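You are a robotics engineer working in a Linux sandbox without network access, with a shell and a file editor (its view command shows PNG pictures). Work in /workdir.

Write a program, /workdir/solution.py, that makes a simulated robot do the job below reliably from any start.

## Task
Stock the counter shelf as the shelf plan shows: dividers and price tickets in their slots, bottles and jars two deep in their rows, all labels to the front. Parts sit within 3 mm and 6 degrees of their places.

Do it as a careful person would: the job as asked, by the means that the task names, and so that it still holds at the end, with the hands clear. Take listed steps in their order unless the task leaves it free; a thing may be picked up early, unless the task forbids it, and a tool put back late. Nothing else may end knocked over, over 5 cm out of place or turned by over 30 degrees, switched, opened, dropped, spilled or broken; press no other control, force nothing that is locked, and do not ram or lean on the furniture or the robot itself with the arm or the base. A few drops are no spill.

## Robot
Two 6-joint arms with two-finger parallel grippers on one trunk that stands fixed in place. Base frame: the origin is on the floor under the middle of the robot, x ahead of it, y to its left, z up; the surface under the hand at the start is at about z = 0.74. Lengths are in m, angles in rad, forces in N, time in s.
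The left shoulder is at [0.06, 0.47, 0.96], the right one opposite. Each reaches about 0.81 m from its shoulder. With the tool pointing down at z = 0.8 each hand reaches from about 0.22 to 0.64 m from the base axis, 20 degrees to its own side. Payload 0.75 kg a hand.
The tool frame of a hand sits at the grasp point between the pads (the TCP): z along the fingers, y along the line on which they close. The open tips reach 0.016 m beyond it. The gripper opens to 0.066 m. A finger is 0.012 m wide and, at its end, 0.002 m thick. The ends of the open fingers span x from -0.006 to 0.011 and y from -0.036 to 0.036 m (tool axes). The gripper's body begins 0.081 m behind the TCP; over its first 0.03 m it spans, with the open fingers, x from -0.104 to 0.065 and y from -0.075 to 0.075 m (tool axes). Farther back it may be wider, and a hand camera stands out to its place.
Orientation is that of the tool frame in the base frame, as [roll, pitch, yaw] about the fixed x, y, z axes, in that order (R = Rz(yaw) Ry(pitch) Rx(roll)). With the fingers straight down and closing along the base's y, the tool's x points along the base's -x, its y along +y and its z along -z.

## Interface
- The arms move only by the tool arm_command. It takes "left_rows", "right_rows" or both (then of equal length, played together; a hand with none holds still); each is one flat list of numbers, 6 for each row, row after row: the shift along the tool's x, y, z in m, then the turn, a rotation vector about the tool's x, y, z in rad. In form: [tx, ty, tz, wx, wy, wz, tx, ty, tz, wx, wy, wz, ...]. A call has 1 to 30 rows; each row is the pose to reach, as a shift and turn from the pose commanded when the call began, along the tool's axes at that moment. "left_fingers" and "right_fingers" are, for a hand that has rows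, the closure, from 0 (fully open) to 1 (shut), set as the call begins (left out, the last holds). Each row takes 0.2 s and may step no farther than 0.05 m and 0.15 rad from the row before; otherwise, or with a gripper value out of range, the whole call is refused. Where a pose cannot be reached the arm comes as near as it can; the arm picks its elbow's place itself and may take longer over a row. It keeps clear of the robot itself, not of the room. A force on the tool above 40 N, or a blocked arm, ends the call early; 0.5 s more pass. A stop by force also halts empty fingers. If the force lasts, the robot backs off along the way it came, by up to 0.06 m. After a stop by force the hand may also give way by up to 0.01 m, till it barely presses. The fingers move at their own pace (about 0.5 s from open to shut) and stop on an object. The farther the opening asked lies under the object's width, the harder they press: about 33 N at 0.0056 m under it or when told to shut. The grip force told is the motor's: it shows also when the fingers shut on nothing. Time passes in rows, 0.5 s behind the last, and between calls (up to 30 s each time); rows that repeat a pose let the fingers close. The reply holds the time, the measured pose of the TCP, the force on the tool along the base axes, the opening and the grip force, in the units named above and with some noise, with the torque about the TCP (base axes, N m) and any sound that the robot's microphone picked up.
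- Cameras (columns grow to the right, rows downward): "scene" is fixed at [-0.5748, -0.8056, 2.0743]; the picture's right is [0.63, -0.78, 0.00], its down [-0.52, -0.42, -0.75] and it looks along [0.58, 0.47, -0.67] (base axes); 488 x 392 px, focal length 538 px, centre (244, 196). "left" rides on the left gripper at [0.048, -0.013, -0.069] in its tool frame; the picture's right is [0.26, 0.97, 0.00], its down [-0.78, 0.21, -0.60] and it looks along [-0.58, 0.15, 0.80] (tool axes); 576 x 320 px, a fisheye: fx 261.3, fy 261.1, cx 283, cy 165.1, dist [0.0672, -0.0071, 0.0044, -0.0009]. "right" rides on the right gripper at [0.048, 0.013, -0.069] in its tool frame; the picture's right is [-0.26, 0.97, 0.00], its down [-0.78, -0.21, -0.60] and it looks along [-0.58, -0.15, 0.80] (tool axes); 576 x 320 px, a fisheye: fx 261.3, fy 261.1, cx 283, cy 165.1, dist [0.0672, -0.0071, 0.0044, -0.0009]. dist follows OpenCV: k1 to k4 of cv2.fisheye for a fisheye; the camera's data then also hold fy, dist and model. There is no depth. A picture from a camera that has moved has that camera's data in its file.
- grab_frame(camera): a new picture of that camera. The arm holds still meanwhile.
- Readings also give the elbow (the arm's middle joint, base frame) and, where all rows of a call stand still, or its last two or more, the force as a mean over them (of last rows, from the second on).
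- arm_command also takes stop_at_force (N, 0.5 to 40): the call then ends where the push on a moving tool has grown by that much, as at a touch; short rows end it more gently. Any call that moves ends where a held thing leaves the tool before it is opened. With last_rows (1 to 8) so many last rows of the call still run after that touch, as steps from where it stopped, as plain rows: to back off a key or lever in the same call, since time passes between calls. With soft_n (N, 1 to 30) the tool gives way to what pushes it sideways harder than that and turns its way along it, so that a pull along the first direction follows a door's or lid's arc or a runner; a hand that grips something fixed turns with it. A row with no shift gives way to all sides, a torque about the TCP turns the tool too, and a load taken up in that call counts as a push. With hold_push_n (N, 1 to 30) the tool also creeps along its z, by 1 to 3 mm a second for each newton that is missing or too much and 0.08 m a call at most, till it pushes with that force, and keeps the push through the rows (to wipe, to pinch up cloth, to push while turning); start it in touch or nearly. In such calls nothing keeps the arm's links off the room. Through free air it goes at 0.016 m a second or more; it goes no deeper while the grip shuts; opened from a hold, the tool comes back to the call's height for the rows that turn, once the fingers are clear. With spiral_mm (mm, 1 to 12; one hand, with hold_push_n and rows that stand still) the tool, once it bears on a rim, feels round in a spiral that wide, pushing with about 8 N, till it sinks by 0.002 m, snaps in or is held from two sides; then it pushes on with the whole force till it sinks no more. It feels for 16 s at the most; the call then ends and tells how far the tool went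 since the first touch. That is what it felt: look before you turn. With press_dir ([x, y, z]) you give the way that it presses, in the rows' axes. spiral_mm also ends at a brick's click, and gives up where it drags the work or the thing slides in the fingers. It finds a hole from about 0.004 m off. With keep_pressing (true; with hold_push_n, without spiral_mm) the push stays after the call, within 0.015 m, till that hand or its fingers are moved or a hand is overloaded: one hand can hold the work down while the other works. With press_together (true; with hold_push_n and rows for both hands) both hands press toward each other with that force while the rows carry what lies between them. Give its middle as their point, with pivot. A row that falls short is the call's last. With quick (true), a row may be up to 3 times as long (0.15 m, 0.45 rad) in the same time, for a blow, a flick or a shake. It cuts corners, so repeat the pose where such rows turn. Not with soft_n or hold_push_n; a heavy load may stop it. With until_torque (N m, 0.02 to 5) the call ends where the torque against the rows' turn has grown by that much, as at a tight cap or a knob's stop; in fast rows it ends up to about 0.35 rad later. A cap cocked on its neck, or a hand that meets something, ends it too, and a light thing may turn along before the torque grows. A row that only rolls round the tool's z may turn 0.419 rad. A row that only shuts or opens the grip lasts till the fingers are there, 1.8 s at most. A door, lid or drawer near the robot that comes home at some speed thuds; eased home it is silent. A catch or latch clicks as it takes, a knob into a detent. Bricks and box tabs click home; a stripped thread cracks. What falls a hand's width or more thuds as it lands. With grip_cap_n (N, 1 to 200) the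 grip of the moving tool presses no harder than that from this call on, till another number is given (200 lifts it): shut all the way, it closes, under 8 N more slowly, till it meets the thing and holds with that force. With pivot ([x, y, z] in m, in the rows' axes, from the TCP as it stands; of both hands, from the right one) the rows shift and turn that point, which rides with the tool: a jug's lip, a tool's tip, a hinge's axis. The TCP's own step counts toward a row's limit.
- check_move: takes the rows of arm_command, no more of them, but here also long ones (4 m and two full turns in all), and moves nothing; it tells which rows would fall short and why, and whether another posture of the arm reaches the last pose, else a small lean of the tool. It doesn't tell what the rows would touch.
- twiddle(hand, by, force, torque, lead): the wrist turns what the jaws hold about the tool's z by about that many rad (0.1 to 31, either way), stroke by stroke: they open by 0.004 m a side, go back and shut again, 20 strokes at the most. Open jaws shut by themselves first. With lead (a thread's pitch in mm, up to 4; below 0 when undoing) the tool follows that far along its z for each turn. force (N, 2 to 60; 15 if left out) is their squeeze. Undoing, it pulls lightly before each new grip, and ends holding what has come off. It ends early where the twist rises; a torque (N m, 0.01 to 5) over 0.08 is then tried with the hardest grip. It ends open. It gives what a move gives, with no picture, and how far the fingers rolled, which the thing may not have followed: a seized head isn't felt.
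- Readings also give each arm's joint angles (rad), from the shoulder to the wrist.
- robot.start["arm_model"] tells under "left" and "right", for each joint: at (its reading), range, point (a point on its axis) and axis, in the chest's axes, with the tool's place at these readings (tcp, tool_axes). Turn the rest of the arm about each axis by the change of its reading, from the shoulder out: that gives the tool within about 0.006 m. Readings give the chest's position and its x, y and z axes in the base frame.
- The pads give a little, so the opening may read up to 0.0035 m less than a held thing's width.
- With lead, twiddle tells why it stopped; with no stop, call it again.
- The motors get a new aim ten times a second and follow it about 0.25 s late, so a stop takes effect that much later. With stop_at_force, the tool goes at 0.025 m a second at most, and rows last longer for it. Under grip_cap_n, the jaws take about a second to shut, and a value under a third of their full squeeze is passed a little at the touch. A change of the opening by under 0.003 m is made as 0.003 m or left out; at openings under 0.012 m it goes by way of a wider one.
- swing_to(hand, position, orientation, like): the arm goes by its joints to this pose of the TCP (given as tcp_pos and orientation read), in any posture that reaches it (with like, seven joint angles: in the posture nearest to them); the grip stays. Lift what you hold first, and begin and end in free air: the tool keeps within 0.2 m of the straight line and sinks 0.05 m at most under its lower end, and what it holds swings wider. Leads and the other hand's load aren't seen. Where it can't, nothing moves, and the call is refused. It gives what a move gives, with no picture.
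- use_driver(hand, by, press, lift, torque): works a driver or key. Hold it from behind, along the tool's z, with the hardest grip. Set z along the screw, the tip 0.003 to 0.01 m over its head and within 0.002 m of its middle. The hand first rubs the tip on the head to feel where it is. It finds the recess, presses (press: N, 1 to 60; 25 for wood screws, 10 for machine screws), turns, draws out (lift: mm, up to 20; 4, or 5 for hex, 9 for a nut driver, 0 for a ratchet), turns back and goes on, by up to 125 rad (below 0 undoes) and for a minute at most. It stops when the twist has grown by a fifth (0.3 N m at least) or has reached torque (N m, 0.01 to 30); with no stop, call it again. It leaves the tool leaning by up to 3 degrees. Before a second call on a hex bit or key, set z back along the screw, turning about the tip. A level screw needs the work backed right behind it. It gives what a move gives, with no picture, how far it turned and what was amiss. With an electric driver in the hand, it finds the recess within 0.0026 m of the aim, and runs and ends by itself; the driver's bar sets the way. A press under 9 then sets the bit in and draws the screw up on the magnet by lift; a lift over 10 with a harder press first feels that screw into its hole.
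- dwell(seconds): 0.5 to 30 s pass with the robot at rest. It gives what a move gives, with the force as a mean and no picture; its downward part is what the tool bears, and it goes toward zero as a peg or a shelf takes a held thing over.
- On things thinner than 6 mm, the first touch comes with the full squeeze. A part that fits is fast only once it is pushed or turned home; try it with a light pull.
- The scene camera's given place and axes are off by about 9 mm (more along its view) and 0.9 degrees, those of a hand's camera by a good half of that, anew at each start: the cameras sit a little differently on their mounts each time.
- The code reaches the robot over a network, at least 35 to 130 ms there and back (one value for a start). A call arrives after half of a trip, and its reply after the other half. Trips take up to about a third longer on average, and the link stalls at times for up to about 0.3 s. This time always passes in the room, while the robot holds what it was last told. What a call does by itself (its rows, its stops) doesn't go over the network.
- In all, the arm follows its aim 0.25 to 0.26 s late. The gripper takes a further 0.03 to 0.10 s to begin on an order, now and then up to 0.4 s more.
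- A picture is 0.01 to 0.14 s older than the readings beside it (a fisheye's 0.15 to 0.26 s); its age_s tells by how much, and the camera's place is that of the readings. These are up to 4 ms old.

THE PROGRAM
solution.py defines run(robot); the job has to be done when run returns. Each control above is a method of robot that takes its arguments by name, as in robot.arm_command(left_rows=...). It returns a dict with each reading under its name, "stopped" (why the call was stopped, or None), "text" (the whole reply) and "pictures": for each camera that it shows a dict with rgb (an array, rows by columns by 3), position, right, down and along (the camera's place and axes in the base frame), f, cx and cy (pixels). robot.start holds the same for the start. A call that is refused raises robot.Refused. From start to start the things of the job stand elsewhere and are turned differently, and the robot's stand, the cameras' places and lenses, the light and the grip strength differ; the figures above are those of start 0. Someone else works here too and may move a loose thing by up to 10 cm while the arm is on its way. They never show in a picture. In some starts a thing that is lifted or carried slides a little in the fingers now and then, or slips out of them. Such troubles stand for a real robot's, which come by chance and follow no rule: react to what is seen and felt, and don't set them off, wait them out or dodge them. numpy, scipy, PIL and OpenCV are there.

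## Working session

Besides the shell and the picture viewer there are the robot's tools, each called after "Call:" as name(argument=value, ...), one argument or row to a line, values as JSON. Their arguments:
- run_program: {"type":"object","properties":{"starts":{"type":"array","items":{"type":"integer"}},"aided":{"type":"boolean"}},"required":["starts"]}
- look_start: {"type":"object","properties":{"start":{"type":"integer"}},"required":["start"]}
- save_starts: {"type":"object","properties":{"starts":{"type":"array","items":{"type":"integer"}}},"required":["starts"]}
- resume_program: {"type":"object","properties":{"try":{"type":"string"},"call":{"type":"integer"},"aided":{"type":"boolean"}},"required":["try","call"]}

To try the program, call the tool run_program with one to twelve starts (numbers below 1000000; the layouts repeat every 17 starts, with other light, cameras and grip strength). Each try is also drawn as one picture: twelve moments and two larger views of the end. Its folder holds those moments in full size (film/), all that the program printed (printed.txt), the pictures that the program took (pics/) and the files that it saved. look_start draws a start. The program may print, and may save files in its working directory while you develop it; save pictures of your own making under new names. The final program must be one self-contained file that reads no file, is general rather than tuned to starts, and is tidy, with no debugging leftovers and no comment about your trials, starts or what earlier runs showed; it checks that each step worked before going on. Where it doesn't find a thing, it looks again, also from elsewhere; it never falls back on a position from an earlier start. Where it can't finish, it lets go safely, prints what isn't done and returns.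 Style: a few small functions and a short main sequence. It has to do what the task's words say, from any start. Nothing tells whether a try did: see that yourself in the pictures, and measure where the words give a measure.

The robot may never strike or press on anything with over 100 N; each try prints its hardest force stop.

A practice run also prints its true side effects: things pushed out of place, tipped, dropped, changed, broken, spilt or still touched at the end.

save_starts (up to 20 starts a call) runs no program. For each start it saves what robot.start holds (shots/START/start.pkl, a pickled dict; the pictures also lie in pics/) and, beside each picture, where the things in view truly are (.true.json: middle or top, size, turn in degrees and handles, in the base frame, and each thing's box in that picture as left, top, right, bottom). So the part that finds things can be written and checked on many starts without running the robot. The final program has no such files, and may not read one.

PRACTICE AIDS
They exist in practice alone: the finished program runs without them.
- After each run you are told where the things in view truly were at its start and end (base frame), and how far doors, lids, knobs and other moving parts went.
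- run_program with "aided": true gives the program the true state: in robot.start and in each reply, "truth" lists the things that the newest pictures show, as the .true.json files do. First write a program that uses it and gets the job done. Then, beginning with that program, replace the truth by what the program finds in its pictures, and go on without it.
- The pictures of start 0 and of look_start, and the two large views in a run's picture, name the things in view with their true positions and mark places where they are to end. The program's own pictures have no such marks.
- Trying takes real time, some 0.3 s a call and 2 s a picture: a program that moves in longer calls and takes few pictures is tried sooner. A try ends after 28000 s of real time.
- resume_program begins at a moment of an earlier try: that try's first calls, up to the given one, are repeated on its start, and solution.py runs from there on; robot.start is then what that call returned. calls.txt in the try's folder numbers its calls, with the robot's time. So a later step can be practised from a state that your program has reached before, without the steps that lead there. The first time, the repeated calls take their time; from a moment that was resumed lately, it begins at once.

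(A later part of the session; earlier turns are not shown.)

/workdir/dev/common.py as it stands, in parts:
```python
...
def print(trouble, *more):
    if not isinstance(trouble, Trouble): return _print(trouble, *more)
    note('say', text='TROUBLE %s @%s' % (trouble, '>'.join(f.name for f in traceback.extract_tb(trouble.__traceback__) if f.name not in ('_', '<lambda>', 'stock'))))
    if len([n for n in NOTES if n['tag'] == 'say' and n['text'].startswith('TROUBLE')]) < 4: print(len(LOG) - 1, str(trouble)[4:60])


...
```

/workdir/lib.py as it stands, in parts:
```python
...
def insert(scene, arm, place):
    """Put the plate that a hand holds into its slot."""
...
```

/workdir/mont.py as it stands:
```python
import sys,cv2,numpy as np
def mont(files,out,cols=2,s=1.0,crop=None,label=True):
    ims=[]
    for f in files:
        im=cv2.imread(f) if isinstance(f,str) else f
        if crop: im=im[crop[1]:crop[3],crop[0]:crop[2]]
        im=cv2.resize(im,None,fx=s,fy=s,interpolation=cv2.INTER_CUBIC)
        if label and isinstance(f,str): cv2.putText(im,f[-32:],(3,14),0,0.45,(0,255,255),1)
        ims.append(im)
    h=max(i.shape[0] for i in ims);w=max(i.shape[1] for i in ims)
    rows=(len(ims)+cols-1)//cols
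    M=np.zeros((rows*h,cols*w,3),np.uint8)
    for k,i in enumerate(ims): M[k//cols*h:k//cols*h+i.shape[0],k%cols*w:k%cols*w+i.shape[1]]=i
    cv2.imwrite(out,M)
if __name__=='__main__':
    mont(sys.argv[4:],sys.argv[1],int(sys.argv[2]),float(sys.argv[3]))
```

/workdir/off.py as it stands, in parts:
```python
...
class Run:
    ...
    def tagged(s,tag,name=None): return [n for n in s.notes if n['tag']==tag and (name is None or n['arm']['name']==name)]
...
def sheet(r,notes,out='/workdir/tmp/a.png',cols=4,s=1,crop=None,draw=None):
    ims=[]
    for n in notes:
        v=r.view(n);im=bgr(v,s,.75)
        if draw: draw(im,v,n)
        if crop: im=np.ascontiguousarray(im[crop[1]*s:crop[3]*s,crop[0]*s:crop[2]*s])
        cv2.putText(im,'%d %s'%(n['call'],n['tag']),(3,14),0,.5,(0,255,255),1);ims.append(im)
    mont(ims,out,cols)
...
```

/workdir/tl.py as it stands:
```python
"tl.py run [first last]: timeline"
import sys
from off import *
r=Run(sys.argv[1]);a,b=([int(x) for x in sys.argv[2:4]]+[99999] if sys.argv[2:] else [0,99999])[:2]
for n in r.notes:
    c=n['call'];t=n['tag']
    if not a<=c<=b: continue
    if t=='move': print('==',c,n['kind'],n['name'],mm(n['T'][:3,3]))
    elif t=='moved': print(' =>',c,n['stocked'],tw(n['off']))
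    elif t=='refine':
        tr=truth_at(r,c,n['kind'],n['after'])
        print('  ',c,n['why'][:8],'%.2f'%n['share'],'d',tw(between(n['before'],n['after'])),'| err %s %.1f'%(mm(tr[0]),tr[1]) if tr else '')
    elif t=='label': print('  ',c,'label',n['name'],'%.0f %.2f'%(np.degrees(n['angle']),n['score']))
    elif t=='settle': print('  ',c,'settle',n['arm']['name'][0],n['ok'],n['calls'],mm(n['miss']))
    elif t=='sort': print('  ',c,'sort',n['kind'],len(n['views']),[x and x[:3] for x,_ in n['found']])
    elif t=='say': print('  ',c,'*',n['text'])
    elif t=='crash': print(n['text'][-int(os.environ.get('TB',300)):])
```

Call:
run_program(
  starts=[211,214,215,223,225,228,231,232,240,242,248,249],
  aided=true,
)

```text
start 211: the program ran to its end; ended at 1643 s after 706 calls; force stops 0; side effects: none; picture: runs/033_start211/film.png
truly, at the start (base frame, m): shelf divider middle [0.401, 0.286, 0.778], turned 15.0 degrees; shelf divider middle [0.411, 0.249, 0.778], turned 15.0 degrees; shelf divider middle [0.421, 0.212, 0.778], turned 15.0 degrees; shelf divider middle [0.431, 0.176, 0.778], turned 15.0 degrees; herb price ticket middle [0.408, 0.058, 0.772], turned -84.0 degrees; cheese price ticket middle [0.416, -0.024, 0.772], turned -84.0 degrees; coriander price ticket middle [0.425, -0.107, 0.772], turned -84.0 degrees; tandoori price ticket middle [0.434, -0.19, 0.772], turned -84.0 degrees; coriander sauce bottle middle [0.664, 0.286, 0.842], turned -41.0 degrees; coriander sauce bottle middle [0.683, 0.213, 0.842], turned -86.0 degrees; coriander sauce bottle middle [0.738, 0.305, 0.842], turned -126.0 degrees; coriander sauce bottle middle [0.757, 0.232, 0.842], turned -56.0 degrees; herb dip jar middle [0.47, -0.337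, 0.788], turned -154.0 degrees; tandoori dip jar middle [0.423, -0.406, 0.788], turned -109.0 degrees; cheese dip jar middle [0.541, -0.384, 0.788], turned -84.0 degrees; herb dip jar middle [0.494, -0.454, 0.788], turned -119.0 degrees
truly, at the end (base frame, m): shelf divider middle [0.569, 0.045, 0.788], turned 0.0 degrees; shelf divider middle [0.57, -0.034, 0.788], turned -180.0 degrees; shelf divider middle [0.57, -0.114, 0.788], turned 180.0 degrees; shelf divider middle [0.57, -0.195, 0.788], turned -180.0 degrees; herb price ticket middle [0.49, -0.155, 0.794], turned -90.0 degrees; cheese price ticket middle [0.49, -0.235, 0.794], turned -90.0 degrees; coriander price ticket middle [0.49, 0.045, 0.794], turned -90.0 degrees; tandoori price ticket middle [0.49, -0.075, 0.794], turned -90.0 degrees; coriander sauce bottle middle [0.606, 0.005, 0.868], turned -92.0 degrees; coriander sauce bottle middle [0.606, 0.086, 0.868], turned -91.0 degrees; coriander sauce bottle middle [0.534, 0.005, 0.868], turned -90.0 degrees; coriander sauce bottle middle [0.536, 0.084, 0.868], turned -90.0 degrees; herb dip jar middle [0.605, -0.155, 0.814], turned -90.0 degrees; tandoori dip jar middle [0.606, -0.075, 0.814], turned -91.0 degrees; cheese dip jar middle [0.606, -0.234, 0.814], turned -90.0 degrees; herb dip jar middle [0.536, -0.155, 0.814], turned -90.0 degrees
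D+ D+ D+ D+ T+ T+ T+ T+ B+ B+ B- B+ B- B+ J+ J+ J+ J+ J+ J+

start 214: the program ran to its end; ended at 2140 s after 887 calls; force stops 0; side effects: none; picture: runs/033_start214/film.png
truly, at the start (base frame, m): shelf divider middle [0.477, 0.423, 0.778], turned -16.0 degrees; shelf divider middle [0.466, 0.387, 0.778], turned -16.0 degrees; shelf divider middle [0.455, 0.35, 0.778], turned -16.0 degrees; shelf divider middle [0.445, 0.314, 0.778], turned -16.0 degrees; herb price ticket middle [0.444, 0.184, 0.772], turned -87.0 degrees; cheese price ticket middle [0.449, 0.102, 0.772], turned -87.0 degrees; coriander price ticket middle [0.454, 0.019, 0.772], turned -87.0 degrees; tandoori price ticket middle [0.459, -0.064, 0.772], turned -87.0 degrees; coriander sauce bottle middle [0.748, 0.378, 0.842], turned -58.0 degrees; coriander sauce bottle middle [0.744, 0.302, 0.842], turned -103.0 degrees; coriander sauce bottle middle [0.824, 0.374, 0.842], turned -143.0 degrees; coriander sauce bottle middle [0.82, 0.298, 0.842], turned -73.0 degrees; herb dip jar middle [0.486, -0.253, 0.788], turned -127.0 degrees; tandoori dip jar middle [0.476, -0.337, 0.788], turned -82.0 degrees; cheese dip jar middle [0.57, -0.264, 0.788], turned -57.0 degrees; herb dip jar middle [0.56, -0.347, 0.788], turned -92.0 degrees
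truly, at the end (base frame, m): shelf divider middle [0.62, -0.095, 0.788], turned 180.0 degrees; shelf divider middle [0.62, -0.015, 0.788], turned 180.0 degrees; shelf divider middle [0.62, 0.065, 0.788], turned 0.0 degrees; shelf divider middle [0.62, 0.145, 0.788], turned 180.0 degrees; herb price ticket middle [0.54, -0.055, 0.794], turned -90.0 degrees; cheese price ticket middle [0.54, -0.135, 0.794], turned -90.0 degrees; coriander price ticket middle [0.54, 0.145, 0.794], turned -90.0 degrees; tandoori price ticket middle [0.54, 0.025, 0.794], turned -90.0 degrees; coriander sauce bottle middle [0.656, 0.185, 0.868], turned -91.0 degrees; coriander sauce bottle middle [0.654, 0.107, 0.868], turned -89.0 degrees; coriander sauce bottle middle [0.585, 0.185, 0.868], turned -89.0 degrees; coriander sauce bottle middle [0.585, 0.105, 0.868], turned -89.0 degrees; herb dip jar middle [0.655, -0.056, 0.814], turned -91.0 degrees; tandoori dip jar middle [0.654, 0.023, 0.814], turned -90.0 degrees; cheese dip jar middle [0.656, -0.134, 0.814], turned -90.0 degrees; herb dip jar middle [0.585, -0.055, 0.814], turned -90.0 degrees
226 right arm has stopped: out of reach
D+ D+ D+ D- D+ T- T+ T+ T+ T+ B+ B- B+ B- B+ B- B- B+ J- J+ J+ J- J+ J+ J+ J+ B+ J+ J+

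start 215: the program ran to its end; ended at 2086 s after 866 calls; force stops 0; side effects: none; picture: runs/033_start215/film.png
truly, at the start (base frame, m): shelf divider middle [0.54, 0.442, 0.778], turned -1.0 degrees; shelf divider middle [0.54, 0.404, 0.778], turned -1.0 degrees; shelf divider middle [0.54, 0.366, 0.778], turned -1.0 degrees; shelf divider middle [0.539, 0.328, 0.778], turned -1.0 degrees; herb price ticket middle [0.467, 0.182, 0.772], turned -92.0 degrees; cheese price ticket middle [0.463, 0.099, 0.772], turned -92.0 degrees; coriander price ticket middle [0.459, 0.016, 0.772], turned -92.0 degrees; tandoori price ticket middle [0.456, -0.067, 0.772], turned -92.0 degrees; coriander sauce bottle middle [0.711, 0.402, 0.842], turned -76.0 degrees; coriander sauce bottle middle [0.684, 0.331, 0.842], turned -121.0 degrees; coriander sauce bottle middle [0.782, 0.375, 0.842], turned -161.0 degrees; coriander sauce bottle middle [0.755, 0.304, 0.842], turned -91.0 degrees; herb dip jar middle [0.497, -0.273, 0.788], turned -136.0 degrees; tandoori dip jar middle [0.473, -0.353, 0.788], turned -91.0 degrees; cheese dip jar middle [0.578, -0.296, 0.788], turned -66.0 degrees; herb dip jar middle [0.555, -0.377, 0.788], turned -101.0 degrees
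truly, at the end (base frame, m): shelf divider middle [0.62, 0.065, 0.788], turned 0.0 degrees; shelf divider middle [0.62, -0.095, 0.788], turned -180.0 degrees; shelf divider middle [0.62, -0.015, 0.788], turned 180.0 degrees; shelf divider middle [0.62, 0.145, 0.788], turned 0.0 degrees; herb price ticket middle [0.54, -0.055, 0.794], turned -90.0 degrees; cheese price ticket middle [0.54, -0.135, 0.794], turned -90.0 degrees; coriander price ticket middle [0.54, 0.145, 0.794], turned -90.0 degrees; tandoori price ticket middle [0.54, 0.025, 0.794], turned -90.0 degrees; coriander sauce bottle middle [0.655, 0.183, 0.868], turned -90.0 degrees; coriander sauce bottle middle [0.655, 0.104, 0.868], turned -91.0 degrees; coriander sauce bottle middle [0.586, 0.184, 0.868], turned -90.0 degrees; coriander sauce bottle middle [0.583, 0.104, 0.868], turned -89.0 degrees; herb dip jar middle [0.654, -0.054, 0.814], turned -93.0 degrees; tandoori dip jar middle [0.656, 0.025, 0.814], turned -90.0 degrees; cheese dip jar middle [0.655, -0.134, 0.814], turned -88.0 degrees; herb dip jar middle [0.584, -0.055, 0.814], turned -89.0 degrees
D+ D+ D+ D+ T+ T+ T+ T+ B+ B+ B- B- B- B+ B- B+ J+ J+ J+ J+ J+ J+ B- B- B+

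start 223: the program ran to its end; ended at 2157 s after 870 calls; force stops 0; side effects: none; picture: runs/033_start223/film.png
truly, at the start (base frame, m): shelf divider middle [0.362, 0.271, 0.778], turned -6.0 degrees; shelf divider middle [0.358, 0.233, 0.778], turned -6.0 degrees; shelf divider middle [0.354, 0.195, 0.778], turned -6.0 degrees; shelf divider middle [0.35, 0.158, 0.778], turned -6.0 degrees; herb price ticket middle [0.359, -0.047, 0.772], turned -90.0 degrees; cheese price ticket middle [0.359, -0.13, 0.772], turned -90.0 degrees; coriander price ticket middle [0.358, -0.213, 0.772], turned -90.0 degrees; tandoori price ticket middle [0.358, -0.296, 0.772], turned -90.0 degrees; coriander sauce bottle middle [0.614, 0.132, 0.842], turned -22.0 degrees; coriander sauce bottle middle [0.656, 0.068, 0.842], turned -67.0 degrees; coriander sauce bottle middle [0.678, 0.173, 0.842], turned -107.0 degrees; coriander sauce bottle middle [0.72, 0.11, 0.842], turned -37.0 degrees; herb dip jar middle [0.405, -0.483, 0.788], turned -104.0 degrees; tandoori dip jar middle [0.427, -0.563, 0.788], turned -59.0 degrees; cheese dip jar middle [0.487, -0.46, 0.788], turned -34.0 degrees; herb dip jar middle [0.509, -0.541, 0.788], turned -69.0 degrees
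truly, at the end (base frame, m): shelf divider middle [0.52, -0.245, 0.788], turned 180.0 degrees; shelf divider middle [0.52, -0.165, 0.788], turned 180.0 degrees; shelf divider middle [0.52, -0.085, 0.788], turned 180.0 degrees; shelf divider middle [0.52, -0.005, 0.788], turned 0.0 degrees; herb price ticket middle [0.44, -0.205, 0.794], turned -90.0 degrees; cheese price ticket middle [0.44, -0.285, 0.794], turned -90.0 degrees; coriander price ticket middle [0.44, -0.005, 0.794], turned -90.0 degrees; tandoori price ticket middle [0.44, -0.125, 0.794], turned -90.0 degrees; coriander sauce bottle middle [0.556, -0.045, 0.868], turned -90.0 degrees; coriander sauce bottle middle [0.557, 0.035, 0.868], turned -92.0 degrees; coriander sauce bottle middle [0.487, -0.044, 0.868], turned -89.0 degrees; coriander sauce bottle middle [0.484, 0.035, 0.868], turned -88.0 degrees; herb dip jar middle [0.555, -0.206, 0.814], turned -90.0 degrees; tandoori dip jar middle [0.555, -0.125, 0.814], turned -90.0 degrees; cheese dip jar middle [0.555, -0.285, 0.814], turned -89.0 degrees; herb dip jar middle [0.485, -0.204, 0.814], turned -90.0 degrees
729 right arm has stopped: stopped in row 17 (right hand): t
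Not done: 1 of the 6 jars.
D+ D+ D+ D+ T+ T+ T+ T+ B- B+ B- B+ B+ B- B- B+ J+ J+ J+ J+ J+ J-

start 225: the program ran to its end; ended at 1745 s after 735 calls; force stops 0; side effects: none; picture: runs/033_start225/film.png
truly, at the start (base frame, m): shelf divider middle [0.391, 0.252, 0.778], turned 2.0 degrees; shelf divider middle [0.393, 0.214, 0.778], turned 2.0 degrees; shelf divider middle [0.394, 0.176, 0.778], turned 2.0 degrees; shelf divider middle [0.396, 0.138, 0.778], turned 2.0 degrees; herb price ticket middle [0.35, -0.027, 0.772], turned -89.0 degrees; cheese price ticket middle [0.351, -0.11, 0.772], turned -89.0 degrees; coriander price ticket middle [0.352, -0.193, 0.772], turned -89.0 degrees; tandoori price ticket middle [0.353, -0.276, 0.772], turned -89.0 degrees; coriander sauce bottle middle [0.565, 0.231, 0.842], turned -66.0 degrees; coriander sauce bottle middle [0.55, 0.156, 0.842], turned -111.0 degrees; coriander sauce bottle middle [0.639, 0.216, 0.842], turned -151.0 degrees; coriander sauce bottle middle [0.624, 0.142, 0.842], turned -81.0 degrees; herb dip jar middle [0.505, -0.405, 0.788], turned -143.0 degrees; tandoori dip jar middle [0.472, -0.482, 0.788], turned -98.0 degrees; cheese dip jar middle [0.583, -0.438, 0.788], turned -73.0 degrees; herb dip jar middle [0.55, -0.515, 0.788], turned -108.0 degrees
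truly, at the end (base frame, m): shelf divider middle [0.57, -0.005, 0.788], turned 0.0 degrees; shelf divider middle [0.57, -0.085, 0.788], turned 180.0 degrees; shelf divider middle [0.57, -0.165, 0.788], turned 180.0 degrees; shelf divider middle [0.57, -0.245, 0.788], turned 180.0 degrees; herb price ticket middle [0.49, -0.205, 0.794], turned -90.0 degrees; cheese price ticket middle [0.49, -0.285, 0.794], turned -90.0 degrees; coriander price ticket middle [0.49, -0.005, 0.794], turned -90.0 degrees; tandoori price ticket middle [0.49, -0.125, 0.794], turned -90.0 degrees; coriander sauce bottle middle [0.605, 0.035, 0.868], turned -91.0 degrees; coriander sauce bottle middle [0.606, -0.045, 0.868], turned -93.0 degrees; coriander sauce bottle middle [0.536, 0.034, 0.868], turned -90.0 degrees; coriander sauce bottle middle [0.535, -0.046, 0.868], turned -91.0 degrees; herb dip jar middle [0.605, -0.204, 0.814], turned -90.0 degrees; tandoori dip jar middle [0.606, -0.125, 0.814], turned -90.0 degrees; cheese dip jar middle [0.606, -0.285, 0.814], turned -90.0 degrees; herb dip jar middle [0.535, -0.204, 0.814], turned -90.0 degrees
483 coriander bottle is not seen where it should be
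D+ D+ D+ D+ T+ T+ T+ T+ B- B+ B+ B+ B- B- B+ J+ J+ J+ J+ J- J+ J+

start 228: the program ran to its end; ended at 1767 s after 751 calls; force stops 0; side effects: none; picture: runs/033_start228/film.png
truly, at the start (base frame, m): shelf divider middle [0.401, 0.286, 0.778], turned 15.0 degrees; shelf divider middle [0.411, 0.249, 0.778], turned 15.0 degrees; shelf divider middle [0.421, 0.212, 0.778], turned 15.0 degrees; shelf divider middle [0.431, 0.176, 0.778], turned 15.0 degrees; herb price ticket middle [0.408, 0.058, 0.772], turned -84.0 degrees; cheese price ticket middle [0.416, -0.024, 0.772], turned -84.0 degrees; coriander price ticket middle [0.425, -0.107, 0.772], turned -84.0 degrees; tandoori price ticket middle [0.434, -0.19, 0.772], turned -84.0 degrees; coriander sauce bottle middle [0.664, 0.286, 0.842], turned -41.0 degrees; coriander sauce bottle middle [0.683, 0.213, 0.842], turned -86.0 degrees; coriander sauce bottle middle [0.738, 0.305, 0.842], turned -126.0 degrees; coriander sauce bottle middle [0.757, 0.232, 0.842], turned -56.0 degrees; herb dip jar middle [0.47, -0.337, 0.788], turned -154.0 degrees; tandoori dip jar middle [0.423, -0.406, 0.788], turned -109.0 degrees; cheese dip jar middle [0.541, -0.384, 0.788], turned -84.0 degrees; herb dip jar middle [0.494, -0.454, 0.788], turned -119.0 degrees
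truly, at the end (base frame, m): shelf divider middle [0.569, 0.045, 0.788], turned -180.0 degrees; shelf divider middle [0.57, -0.035, 0.788], turned -180.0 degrees; shelf divider middle [0.57, -0.114, 0.788], turned -180.0 degrees; shelf divider middle [0.57, -0.194, 0.788], turned -180.0 degrees; herb price ticket middle [0.49, -0.155, 0.794], turned -90.0 degrees; cheese price ticket middle [0.49, -0.234, 0.794], turned -90.0 degrees; coriander price ticket middle [0.49, 0.045, 0.794], turned -90.0 degrees; tandoori price ticket middle [0.49, -0.074, 0.794], turned -90.0 degrees; coriander sauce bottle middle [0.605, 0.004, 0.868], turned -91.0 degrees; coriander sauce bottle middle [0.606, 0.086, 0.868], turned -90.0 degrees; coriander sauce bottle middle [0.536, 0.005, 0.868], turned -90.0 degrees; coriander sauce bottle middle [0.535, 0.086, 0.868], turned -90.0 degrees; herb dip jar middle [0.606, -0.155, 0.814], turned -90.0 degrees; tandoori dip jar middle [0.606, -0.074, 0.814], turned -91.0 degrees; cheese dip jar middle [0.605, -0.235, 0.814], turned -90.0 degrees; herb dip jar middle [0.537, -0.155, 0.814], turned -91.0 degrees
D+ D+ D+ D+ T+ T+ T+ T+ B+ B- B- B+ B- B+ B- B+ J+ J+ J- J+ J+ J+ J+

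start 231: the program ran to its end; ended at 2021 s after 827 calls; force stops 0; side effects: none; picture: runs/033_start231/film.png
truly, at the start (base frame, m): shelf divider middle [0.477, 0.423, 0.778], turned -16.0 degrees; shelf divider middle [0.466, 0.387, 0.778], turned -16.0 degrees; shelf divider middle [0.455, 0.35, 0.778], turned -16.0 degrees; shelf divider middle [0.445, 0.314, 0.778], turned -16.0 degrees; herb price ticket middle [0.444, 0.184, 0.772], turned -87.0 degrees; cheese price ticket middle [0.449, 0.102, 0.772], turned -87.0 degrees; coriander price ticket middle [0.454, 0.019, 0.772], turned -87.0 degrees; tandoori price ticket middle [0.459, -0.064, 0.772], turned -87.0 degrees; coriander sauce bottle middle [0.748, 0.378, 0.842], turned -58.0 degrees; coriander sauce bottle middle [0.744, 0.302, 0.842], turned -103.0 degrees; coriander sauce bottle middle [0.824, 0.374, 0.842], turned -143.0 degrees; coriander sauce bottle middle [0.82, 0.298, 0.842], turned -73.0 degrees; herb dip jar middle [0.486, -0.253, 0.788], turned -127.0 degrees; tandoori dip jar middle [0.476, -0.337, 0.788], turned -82.0 degrees; cheese dip jar middle [0.57, -0.264, 0.788], turned -57.0 degrees; herb dip jar middle [0.56, -0.347, 0.788], turned -92.0 degrees
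truly, at the end (base frame, m): shelf divider middle [0.62, -0.095, 0.788], turned 180.0 degrees; shelf divider middle [0.62, -0.015, 0.788], turned -180.0 degrees; shelf divider middle [0.62, 0.065, 0.788], turned 0.0 degrees; shelf divider middle [0.62, 0.145, 0.788], turned 0.0 degrees; herb price ticket middle [0.54, -0.055, 0.794], turned -90.0 degrees; cheese price ticket middle [0.54, -0.135, 0.794], turned -90.0 degrees; coriander price ticket middle [0.54, 0.145, 0.794], turned -90.0 degrees; tandoori price ticket middle [0.54, 0.025, 0.794], turned -90.0 degrees; coriander sauce bottle middle [0.656, 0.185, 0.868], turned -90.0 degrees; coriander sauce bottle middle [0.654, 0.105, 0.868], turned -88.0 degrees; coriander sauce bottle middle [0.585, 0.186, 0.868], turned -88.0 degrees; coriander sauce bottle middle [0.585, 0.105, 0.868], turned -89.0 degrees; herb dip jar middle [0.655, -0.055, 0.814], turned -91.0 degrees; tandoori dip jar middle [0.655, 0.025, 0.814], turned -90.0 degrees; cheese dip jar middle [0.656, -0.135, 0.814], turned -91.0 degrees; herb dip jar middle [0.584, -0.055, 0.814], turned -90.0 degrees
D+ D+ D+ D+ T+ T+ T+ T+ B+ B- B- B+ B- B+ B- B- B+ J+ J+ J+ J+ J+ J+

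start 232: the program ran to its end; ended at 2508 s after 1018 calls; force stops 0; side effects: none; picture: runs/033_start232/film.png
truly, at the start (base frame, m): shelf divider middle [0.54, 0.442, 0.778], turned -1.0 degrees; shelf divider middle [0.54, 0.404, 0.778], turned -1.0 degrees; shelf divider middle [0.539, 0.366, 0.778], turned -1.0 degrees; shelf divider middle [0.539, 0.328, 0.778], turned -1.0 degrees; herb price ticket middle [0.466, 0.182, 0.772], turned -92.0 degrees; cheese price ticket middle [0.463, 0.099, 0.772], turned -92.0 degrees; coriander price ticket middle [0.459, 0.016, 0.772], turned -92.0 degrees; tandoori price ticket middle [0.456, -0.066, 0.772], turned -92.0 degrees; coriander sauce bottle middle [0.711, 0.402, 0.842], turned -76.0 degrees; coriander sauce bottle middle [0.684, 0.331, 0.842], turned -121.0 degrees; coriander sauce bottle middle [0.782, 0.375, 0.842], turned -161.0 degrees; coriander sauce bottle middle [0.755, 0.304, 0.842], turned -91.0 degrees; herb dip jar middle [0.497, -0.272, 0.788], turned -136.0 degrees; tandoori dip jar middle [0.474, -0.353, 0.788], turned -91.0 degrees; cheese dip jar middle [0.578, -0.296, 0.788], turned -66.0 degrees; herb dip jar middle [0.555, -0.377, 0.788], turned -101.0 degrees
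truly, at the end (base frame, m): shelf divider middle [0.62, 0.065, 0.788], turned 0.0 degrees; shelf divider middle [0.62, -0.095, 0.788], turned -180.0 degrees; shelf divider middle [0.62, -0.015, 0.788], turned -180.0 degrees; shelf divider middle [0.62, 0.145, 0.788], turned 0.0 degrees; herb price ticket middle [0.54, -0.055, 0.794], turned -90.0 degrees; cheese price ticket middle [0.54, -0.135, 0.794], turned -90.0 degrees; coriander price ticket middle [0.54, 0.146, 0.794], turned -90.0 degrees; tandoori price ticket middle [0.54, 0.025, 0.794], turned -90.0 degrees; coriander sauce bottle middle [0.656, 0.184, 0.868], turned -91.0 degrees; coriander sauce bottle middle [0.656, 0.104, 0.868], turned -90.0 degrees; coriander sauce bottle middle [0.586, 0.184, 0.868], turned -90.0 degrees; coriander sauce bottle middle [0.586, 0.105, 0.868], turned -90.0 degrees; herb dip jar middle [0.654, -0.054, 0.814], turned -90.0 degrees; tandoori dip jar middle [0.656, 0.025, 0.814], turned -92.0 degrees; cheese dip jar middle [0.655, -0.135, 0.814], turned -89.0 degrees; herb dip jar middle [0.584, -0.055, 0.814], turned -90.0 degrees
101 rm does not reach that far
217 divider does not go into its slot
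285 divider is not seen where it should be
D- D+ D- D+ D- D+ D+ T+ T+ T+ T+ B+ B- B+ B- B+ B- B+ J+ J+ J+ J+ J+ J+ B+ B- B- B- B+

start 240: the program ran to its end; ended at 1900 s after 788 calls; force stops 0; side effects: none; picture: runs/033_start240/film.png
truly, at the start (base frame, m): shelf divider middle [0.362, 0.271, 0.778], turned -6.0 degrees; shelf divider middle [0.358, 0.233, 0.778], turned -6.0 degrees; shelf divider middle [0.354, 0.195, 0.778], turned -6.0 degrees; shelf divider middle [0.35, 0.158, 0.778], turned -6.0 degrees; herb price ticket middle [0.359, -0.047, 0.772], turned -90.0 degrees; cheese price ticket middle [0.359, -0.13, 0.772], turned -90.0 degrees; coriander price ticket middle [0.358, -0.213, 0.772], turned -90.0 degrees; tandoori price ticket middle [0.358, -0.296, 0.772], turned -90.0 degrees; coriander sauce bottle middle [0.614, 0.132, 0.842], turned -22.0 degrees; coriander sauce bottle middle [0.656, 0.068, 0.842], turned -67.0 degrees; coriander sauce bottle middle [0.678, 0.173, 0.842], turned -107.0 degrees; coriander sauce bottle middle [0.72, 0.11, 0.842], turned -37.0 degrees; herb dip jar middle [0.405, -0.483, 0.788], turned -104.0 degrees; tandoori dip jar middle [0.427, -0.563, 0.788], turned -59.0 degrees; cheese dip jar middle [0.487, -0.46, 0.788], turned -34.0 degrees; herb dip jar middle [0.509, -0.541, 0.788], turned -69.0 degrees
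truly, at the end (base frame, m): shelf divider middle [0.52, -0.245, 0.788], turned 180.0 degrees; shelf divider middle [0.52, -0.165, 0.788], turned 180.0 degrees; shelf divider middle [0.52, -0.085, 0.788], turned 180.0 degrees; shelf divider middle [0.52, -0.005, 0.788], turned 0.0 degrees; herb price ticket middle [0.44, -0.205, 0.794], turned -90.0 degrees; cheese price ticket middle [0.44, -0.285, 0.794], turned -90.0 degrees; coriander price ticket middle [0.44, -0.005, 0.794], turned -90.0 degrees; tandoori price ticket middle [0.44, -0.125, 0.794], turned -90.0 degrees; coriander sauce bottle middle [0.555, -0.045, 0.868], turned -92.0 degrees; coriander sauce bottle middle [0.557, 0.035, 0.868], turned -90.0 degrees; coriander sauce bottle middle [0.486, -0.044, 0.868], turned -89.0 degrees; coriander sauce bottle middle [0.485, 0.037, 0.868], turned -90.0 degrees; herb dip jar middle [0.556, -0.206, 0.814], turned -90.0 degrees; tandoori dip jar middle [0.556, -0.126, 0.814], turned -91.0 degrees; cheese dip jar middle [0.554, -0.285, 0.814], turned -90.0 degrees; herb dip jar middle [0.486, -0.205, 0.814], turned -91.0 degrees
749 coriander bottle is not seen where it should be
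D+ D+ D+ D+ T+ T+ T+ T+ B- B+ B- B- B+ B+ B- B+ J+ J+ J+ J+ J+ J+ B- B+

start 242: the program ran to its end; ended at 2065 s after 875 calls; force stops 0; side effects: none; picture: runs/033_start242/film.png
truly, at the start (base frame, m): shelf divider middle [0.391, 0.252, 0.778], turned 2.0 degrees; shelf divider middle [0.393, 0.214, 0.778], turned 2.0 degrees; shelf divider middle [0.394, 0.176, 0.778], turned 2.0 degrees; shelf divider middle [0.396, 0.138, 0.778], turned 2.0 degrees; herb price ticket middle [0.35, -0.027, 0.772], turned -89.0 degrees; cheese price ticket middle [0.351, -0.11, 0.772], turned -89.0 degrees; coriander price ticket middle [0.352, -0.193, 0.772], turned -89.0 degrees; tandoori price ticket middle [0.353, -0.276, 0.772], turned -89.0 degrees; coriander sauce bottle middle [0.565, 0.231, 0.842], turned -66.0 degrees; coriander sauce bottle middle [0.55, 0.156, 0.842], turned -111.0 degrees; coriander sauce bottle middle [0.639, 0.216, 0.842], turned -151.0 degrees; coriander sauce bottle middle [0.624, 0.142, 0.842], turned -81.0 degrees; herb dip jar middle [0.505, -0.405, 0.788], turned -143.0 degrees; tandoori dip jar middle [0.472, -0.482, 0.788], turned -98.0 degrees; cheese dip jar middle [0.583, -0.438, 0.788], turned -73.0 degrees; herb dip jar middle [0.55, -0.515, 0.788], turned -108.0 degrees
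truly, at the end (base frame, m): shelf divider middle [0.57, -0.005, 0.788], turned 0.0 degrees; shelf divider middle [0.57, -0.085, 0.788], turned 180.0 degrees; shelf divider middle [0.57, -0.165, 0.788], turned 180.0 degrees; shelf divider middle [0.57, -0.245, 0.788], turned -180.0 degrees; herb price ticket middle [0.49, -0.205, 0.794], turned -90.0 degrees; cheese price ticket middle [0.49, -0.285, 0.794], turned -90.0 degrees; coriander price ticket middle [0.49, -0.005, 0.794], turned -90.0 degrees; tandoori price ticket middle [0.49, -0.125, 0.794], turned -90.0 degrees; coriander sauce bottle middle [0.607, 0.035, 0.868], turned -90.0 degrees; coriander sauce bottle middle [0.607, -0.044, 0.868], turned -92.0 degrees; coriander sauce bottle middle [0.535, 0.036, 0.868], turned -89.0 degrees; coriander sauce bottle middle [0.535, -0.047, 0.868], turned -91.0 degrees; herb dip jar middle [0.605, -0.205, 0.814], turned -90.0 degrees; tandoori dip jar middle [0.605, -0.125, 0.814], turned -90.0 degrees; cheese dip jar middle [0.605, -0.285, 0.814], turned -90.0 degrees; herb dip jar middle [0.536, -0.204, 0.814], turned -91.0 degrees
724 right arm has stopped: stopped in row 16 (right hand): t
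D+ D+ D+ D+ T+ T+ T+ T+ B- B+ B- B- B+ B+ B- B+ J+ J+ J+ J+ J- J- J- J+ J+ B- B+

start 248: the program ran to its end; ended at 2047 s after 846 calls; force stops 0; side effects: none; picture: runs/033_start248/film.png
truly, at the start (base frame, m): shelf divider middle [0.477, 0.424, 0.778], turned -16.0 degrees; shelf divider middle [0.466, 0.387, 0.778], turned -16.0 degrees; shelf divider middle [0.455, 0.351, 0.778], turned -16.0 degrees; shelf divider middle [0.445, 0.314, 0.778], turned -16.0 degrees; herb price ticket middle [0.444, 0.185, 0.772], turned -87.0 degrees; cheese price ticket middle [0.449, 0.102, 0.772], turned -87.0 degrees; coriander price ticket middle [0.454, 0.019, 0.772], turned -87.0 degrees; tandoori price ticket middle [0.459, -0.064, 0.772], turned -87.0 degrees; coriander sauce bottle middle [0.748, 0.378, 0.842], turned -58.0 degrees; coriander sauce bottle middle [0.744, 0.302, 0.842], turned -103.0 degrees; coriander sauce bottle middle [0.824, 0.374, 0.842], turned -143.0 degrees; coriander sauce bottle middle [0.82, 0.298, 0.842], turned -73.0 degrees; herb dip jar middle [0.486, -0.253, 0.788], turned -127.0 degrees; tandoori dip jar middle [0.476, -0.337, 0.788], turned -82.0 degrees; cheese dip jar middle [0.571, -0.263, 0.788], turned -57.0 degrees; herb dip jar middle [0.561, -0.347, 0.788], turned -92.0 degrees
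truly, at the end (base frame, m): shelf divider middle [0.62, -0.095, 0.788], turned 180.0 degrees; shelf divider middle [0.62, -0.015, 0.788], turned -180.0 degrees; shelf divider middle [0.62, 0.065, 0.788], turned 0.0 degrees; shelf divider middle [0.62, 0.145, 0.788], turned 0.0 degrees; herb price ticket middle [0.54, -0.055, 0.794], turned -90.0 degrees; cheese price ticket middle [0.54, -0.134, 0.794], turned -90.0 degrees; coriander price ticket middle [0.54, 0.145, 0.794], turned -90.0 degrees; tandoori price ticket middle [0.54, 0.025, 0.794], turned -90.0 degrees; coriander sauce bottle middle [0.655, 0.184, 0.868], turned -91.0 degrees; coriander sauce bottle middle [0.654, 0.106, 0.868], turned -89.0 degrees; coriander sauce bottle middle [0.586, 0.187, 0.868], turned -89.0 degrees; coriander sauce bottle middle [0.586, 0.105, 0.868], turned -91.0 degrees; herb dip jar middle [0.656, -0.055, 0.814], turned -90.0 degrees; tandoori dip jar middle [0.655, 0.024, 0.814], turned -91.0 degrees; cheese dip jar middle [0.655, -0.134, 0.814], turned -91.0 degrees; herb dip jar middle [0.585, -0.054, 0.814], turned -90.0 degrees
D+ D+ D+ D+ T+ T+ T+ T+ B+ B- B- B- B+ B- B+ B- B- B+ J+ J+ J+ J+ J+ J+

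start 249: the program ran to its end; ended at 1722 s after 714 calls; force stops 0; side effects: none; picture: runs/033_start249/film.png
truly, at the start (base frame, m): shelf divider middle [0.54, 0.442, 0.778], turned -1.0 degrees; shelf divider middle [0.54, 0.404, 0.778], turned -1.0 degrees; shelf divider middle [0.54, 0.366, 0.778], turned -1.0 degrees; shelf divider middle [0.539, 0.328, 0.778], turned -1.0 degrees; herb price ticket middle [0.467, 0.182, 0.772], turned -92.0 degrees; cheese price ticket middle [0.463, 0.099, 0.772], turned -92.0 degrees; coriander price ticket middle [0.459, 0.016, 0.772], turned -92.0 degrees; tandoori price ticket middle [0.456, -0.067, 0.772], turned -92.0 degrees; coriander sauce bottle middle [0.711, 0.402, 0.842], turned -76.0 degrees; coriander sauce bottle middle [0.684, 0.331, 0.842], turned -121.0 degrees; coriander sauce bottle middle [0.782, 0.375, 0.842], turned -161.0 degrees; coriander sauce bottle middle [0.755, 0.304, 0.842], turned -91.0 degrees; herb dip jar middle [0.497, -0.273, 0.788], turned -136.0 degrees; tandoori dip jar middle [0.473, -0.353, 0.788], turned -91.0 degrees; cheese dip jar middle [0.578, -0.296, 0.788], turned -66.0 degrees; herb dip jar middle [0.555, -0.377, 0.788], turned -101.0 degrees
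truly, at the end (base frame, m): shelf divider middle [0.62, 0.065, 0.788], turned 0.0 degrees; shelf divider middle [0.62, -0.015, 0.788], turned 180.0 degrees; shelf divider middle [0.62, -0.095, 0.788], turned 180.0 degrees; shelf divider middle [0.62, 0.145, 0.788], turned 0.0 degrees; herb price ticket middle [0.54, -0.055, 0.794], turned -90.0 degrees; cheese price ticket middle [0.54, -0.135, 0.794], turned -90.0 degrees; coriander price ticket middle [0.54, 0.145, 0.794], turned -90.0 degrees; tandoori price ticket middle [0.54, 0.025, 0.794], turned -90.0 degrees; coriander sauce bottle middle [0.655, 0.184, 0.868], turned -91.0 degrees; coriander sauce bottle middle [0.656, 0.104, 0.868], turned -89.0 degrees; coriander sauce bottle middle [0.585, 0.185, 0.868], turned -89.0 degrees; coriander sauce bottle middle [0.586, 0.106, 0.868], turned -90.0 degrees; herb dip jar middle [0.655, -0.055, 0.814], turned -89.0 degrees; tandoori dip jar middle [0.656, 0.025, 0.814], turned -90.0 degrees; cheese dip jar middle [0.654, -0.135, 0.814], turned -89.0 degrees; herb dip jar middle [0.585, -0.054, 0.814], turned -90.0 degrees
D+ D+ D+ D+ T+ T+ T+ T+ B+ B+ B- B+ B- B+ J+ J+ J+ J+ J+ J+
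```

```bash
cd /workdir && export OMP_NUM_THREADS=1 OPENBLAS_NUM_THREADS=1; python3 tl.py 033_start223 715 800 | grep -v settle | cut -c1-150 | head -30; python3 - <<'E'
import sys;sys.path.insert(0,'/workdir')
from off import *
r=Run('033_start223')
L=[n for n in r.tagged('look') if 722<n['call']<760]
print([(n['call'],n['why'],n['arm']['name'][0]) for n in L])
sheet(r,L[:9],cols=3)
E
```

```text
   717 set_down 0.90 d -0.0 0.1 0.4/-0.0 -0.0 -0.0 | err -70.6 0.4 0.4 -0.2
   717 label tandoori -1 0.84
 => 717 True -0.4 -0.6 0.4/-0.0 -0.0 -0.5
== 717 Jar cheese 162.3 -392.7 831.7
   720 look_clo 0.92 d -0.6 0.3 0.5/0.0 0.0 -0.0 | err 36.7 -232.4 -25.8 89.0
   720 label cheese -89 0.92
   720 * pick r tilt 40 heading 51 cam under
   723 take 0.98 d -0.1 0.2 -0.2/-0.0 -0.0 -0.0 | err 36.9 -232.3 -25.9 -0.1
 => 729 False 34.9 -28.9 123.4/0.5 0.2 -0.0
   729 * TROUBLE the right arm has stopped: stopped in row 17 (right hand): the held thing left the tool; the commanded pose is now the measured one @
   737 sort Jar 1 []
   739 sort Jar 2 []
   741 sort Jar 3 []
   744 sort Jar 4 []
   746 sort Jar 5 []
   748 sort Jar 1 []
   750 sort Jar 2 []
   752 sort Jar 3 []
   755 sort Jar 4 []
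   757 sort Jar 5 []
   759 sort Jar 1 []
   761 sort Jar 2 []
   763 sort Jar 3 []
   765 sort Jar 4 []
   767 sort Jar 5 []
   785 review 0.71 d -0.3 -0.8 0.4/-0.6 0.0 0.0 | err 0.1 0.7 0.3 0.1
   785 review 0.70 d -1.2 -0.6 0.6/-0.2 -0.1 0.2 | err 0.5 0.0 0.2 0.3
   785 review 0.68 d 0.5 -0.5 0.5/-0.2 -0.1 0.1 | err 0.3 -0.4 0.3 -0.1
   785 review 0.81 d 0.7 -0.6 0.5/0.1 -0.1 -0.1 | err 0.5 -1.1 0.1 -0.0
   785 review 0.87 d 1.4 0.1 0.6/0.0 -0.0 0.0 | err -0.1 -1.0 0.6 0.3
[(723, 'take', 'r'), (737, 'survey', 'r'), (739, 'survey', 'r'), (741, 'survey', 'r'), (744, 'survey', 'r'), (746, 'survey', 'r'), (748, 'survey', 'r'), (750, 'survey', 'r'), (752, 'survey', 'r'), (755, 'survey', 'r'), (757, 'survey', 'r'), (759, 'survey', 'r')]
```

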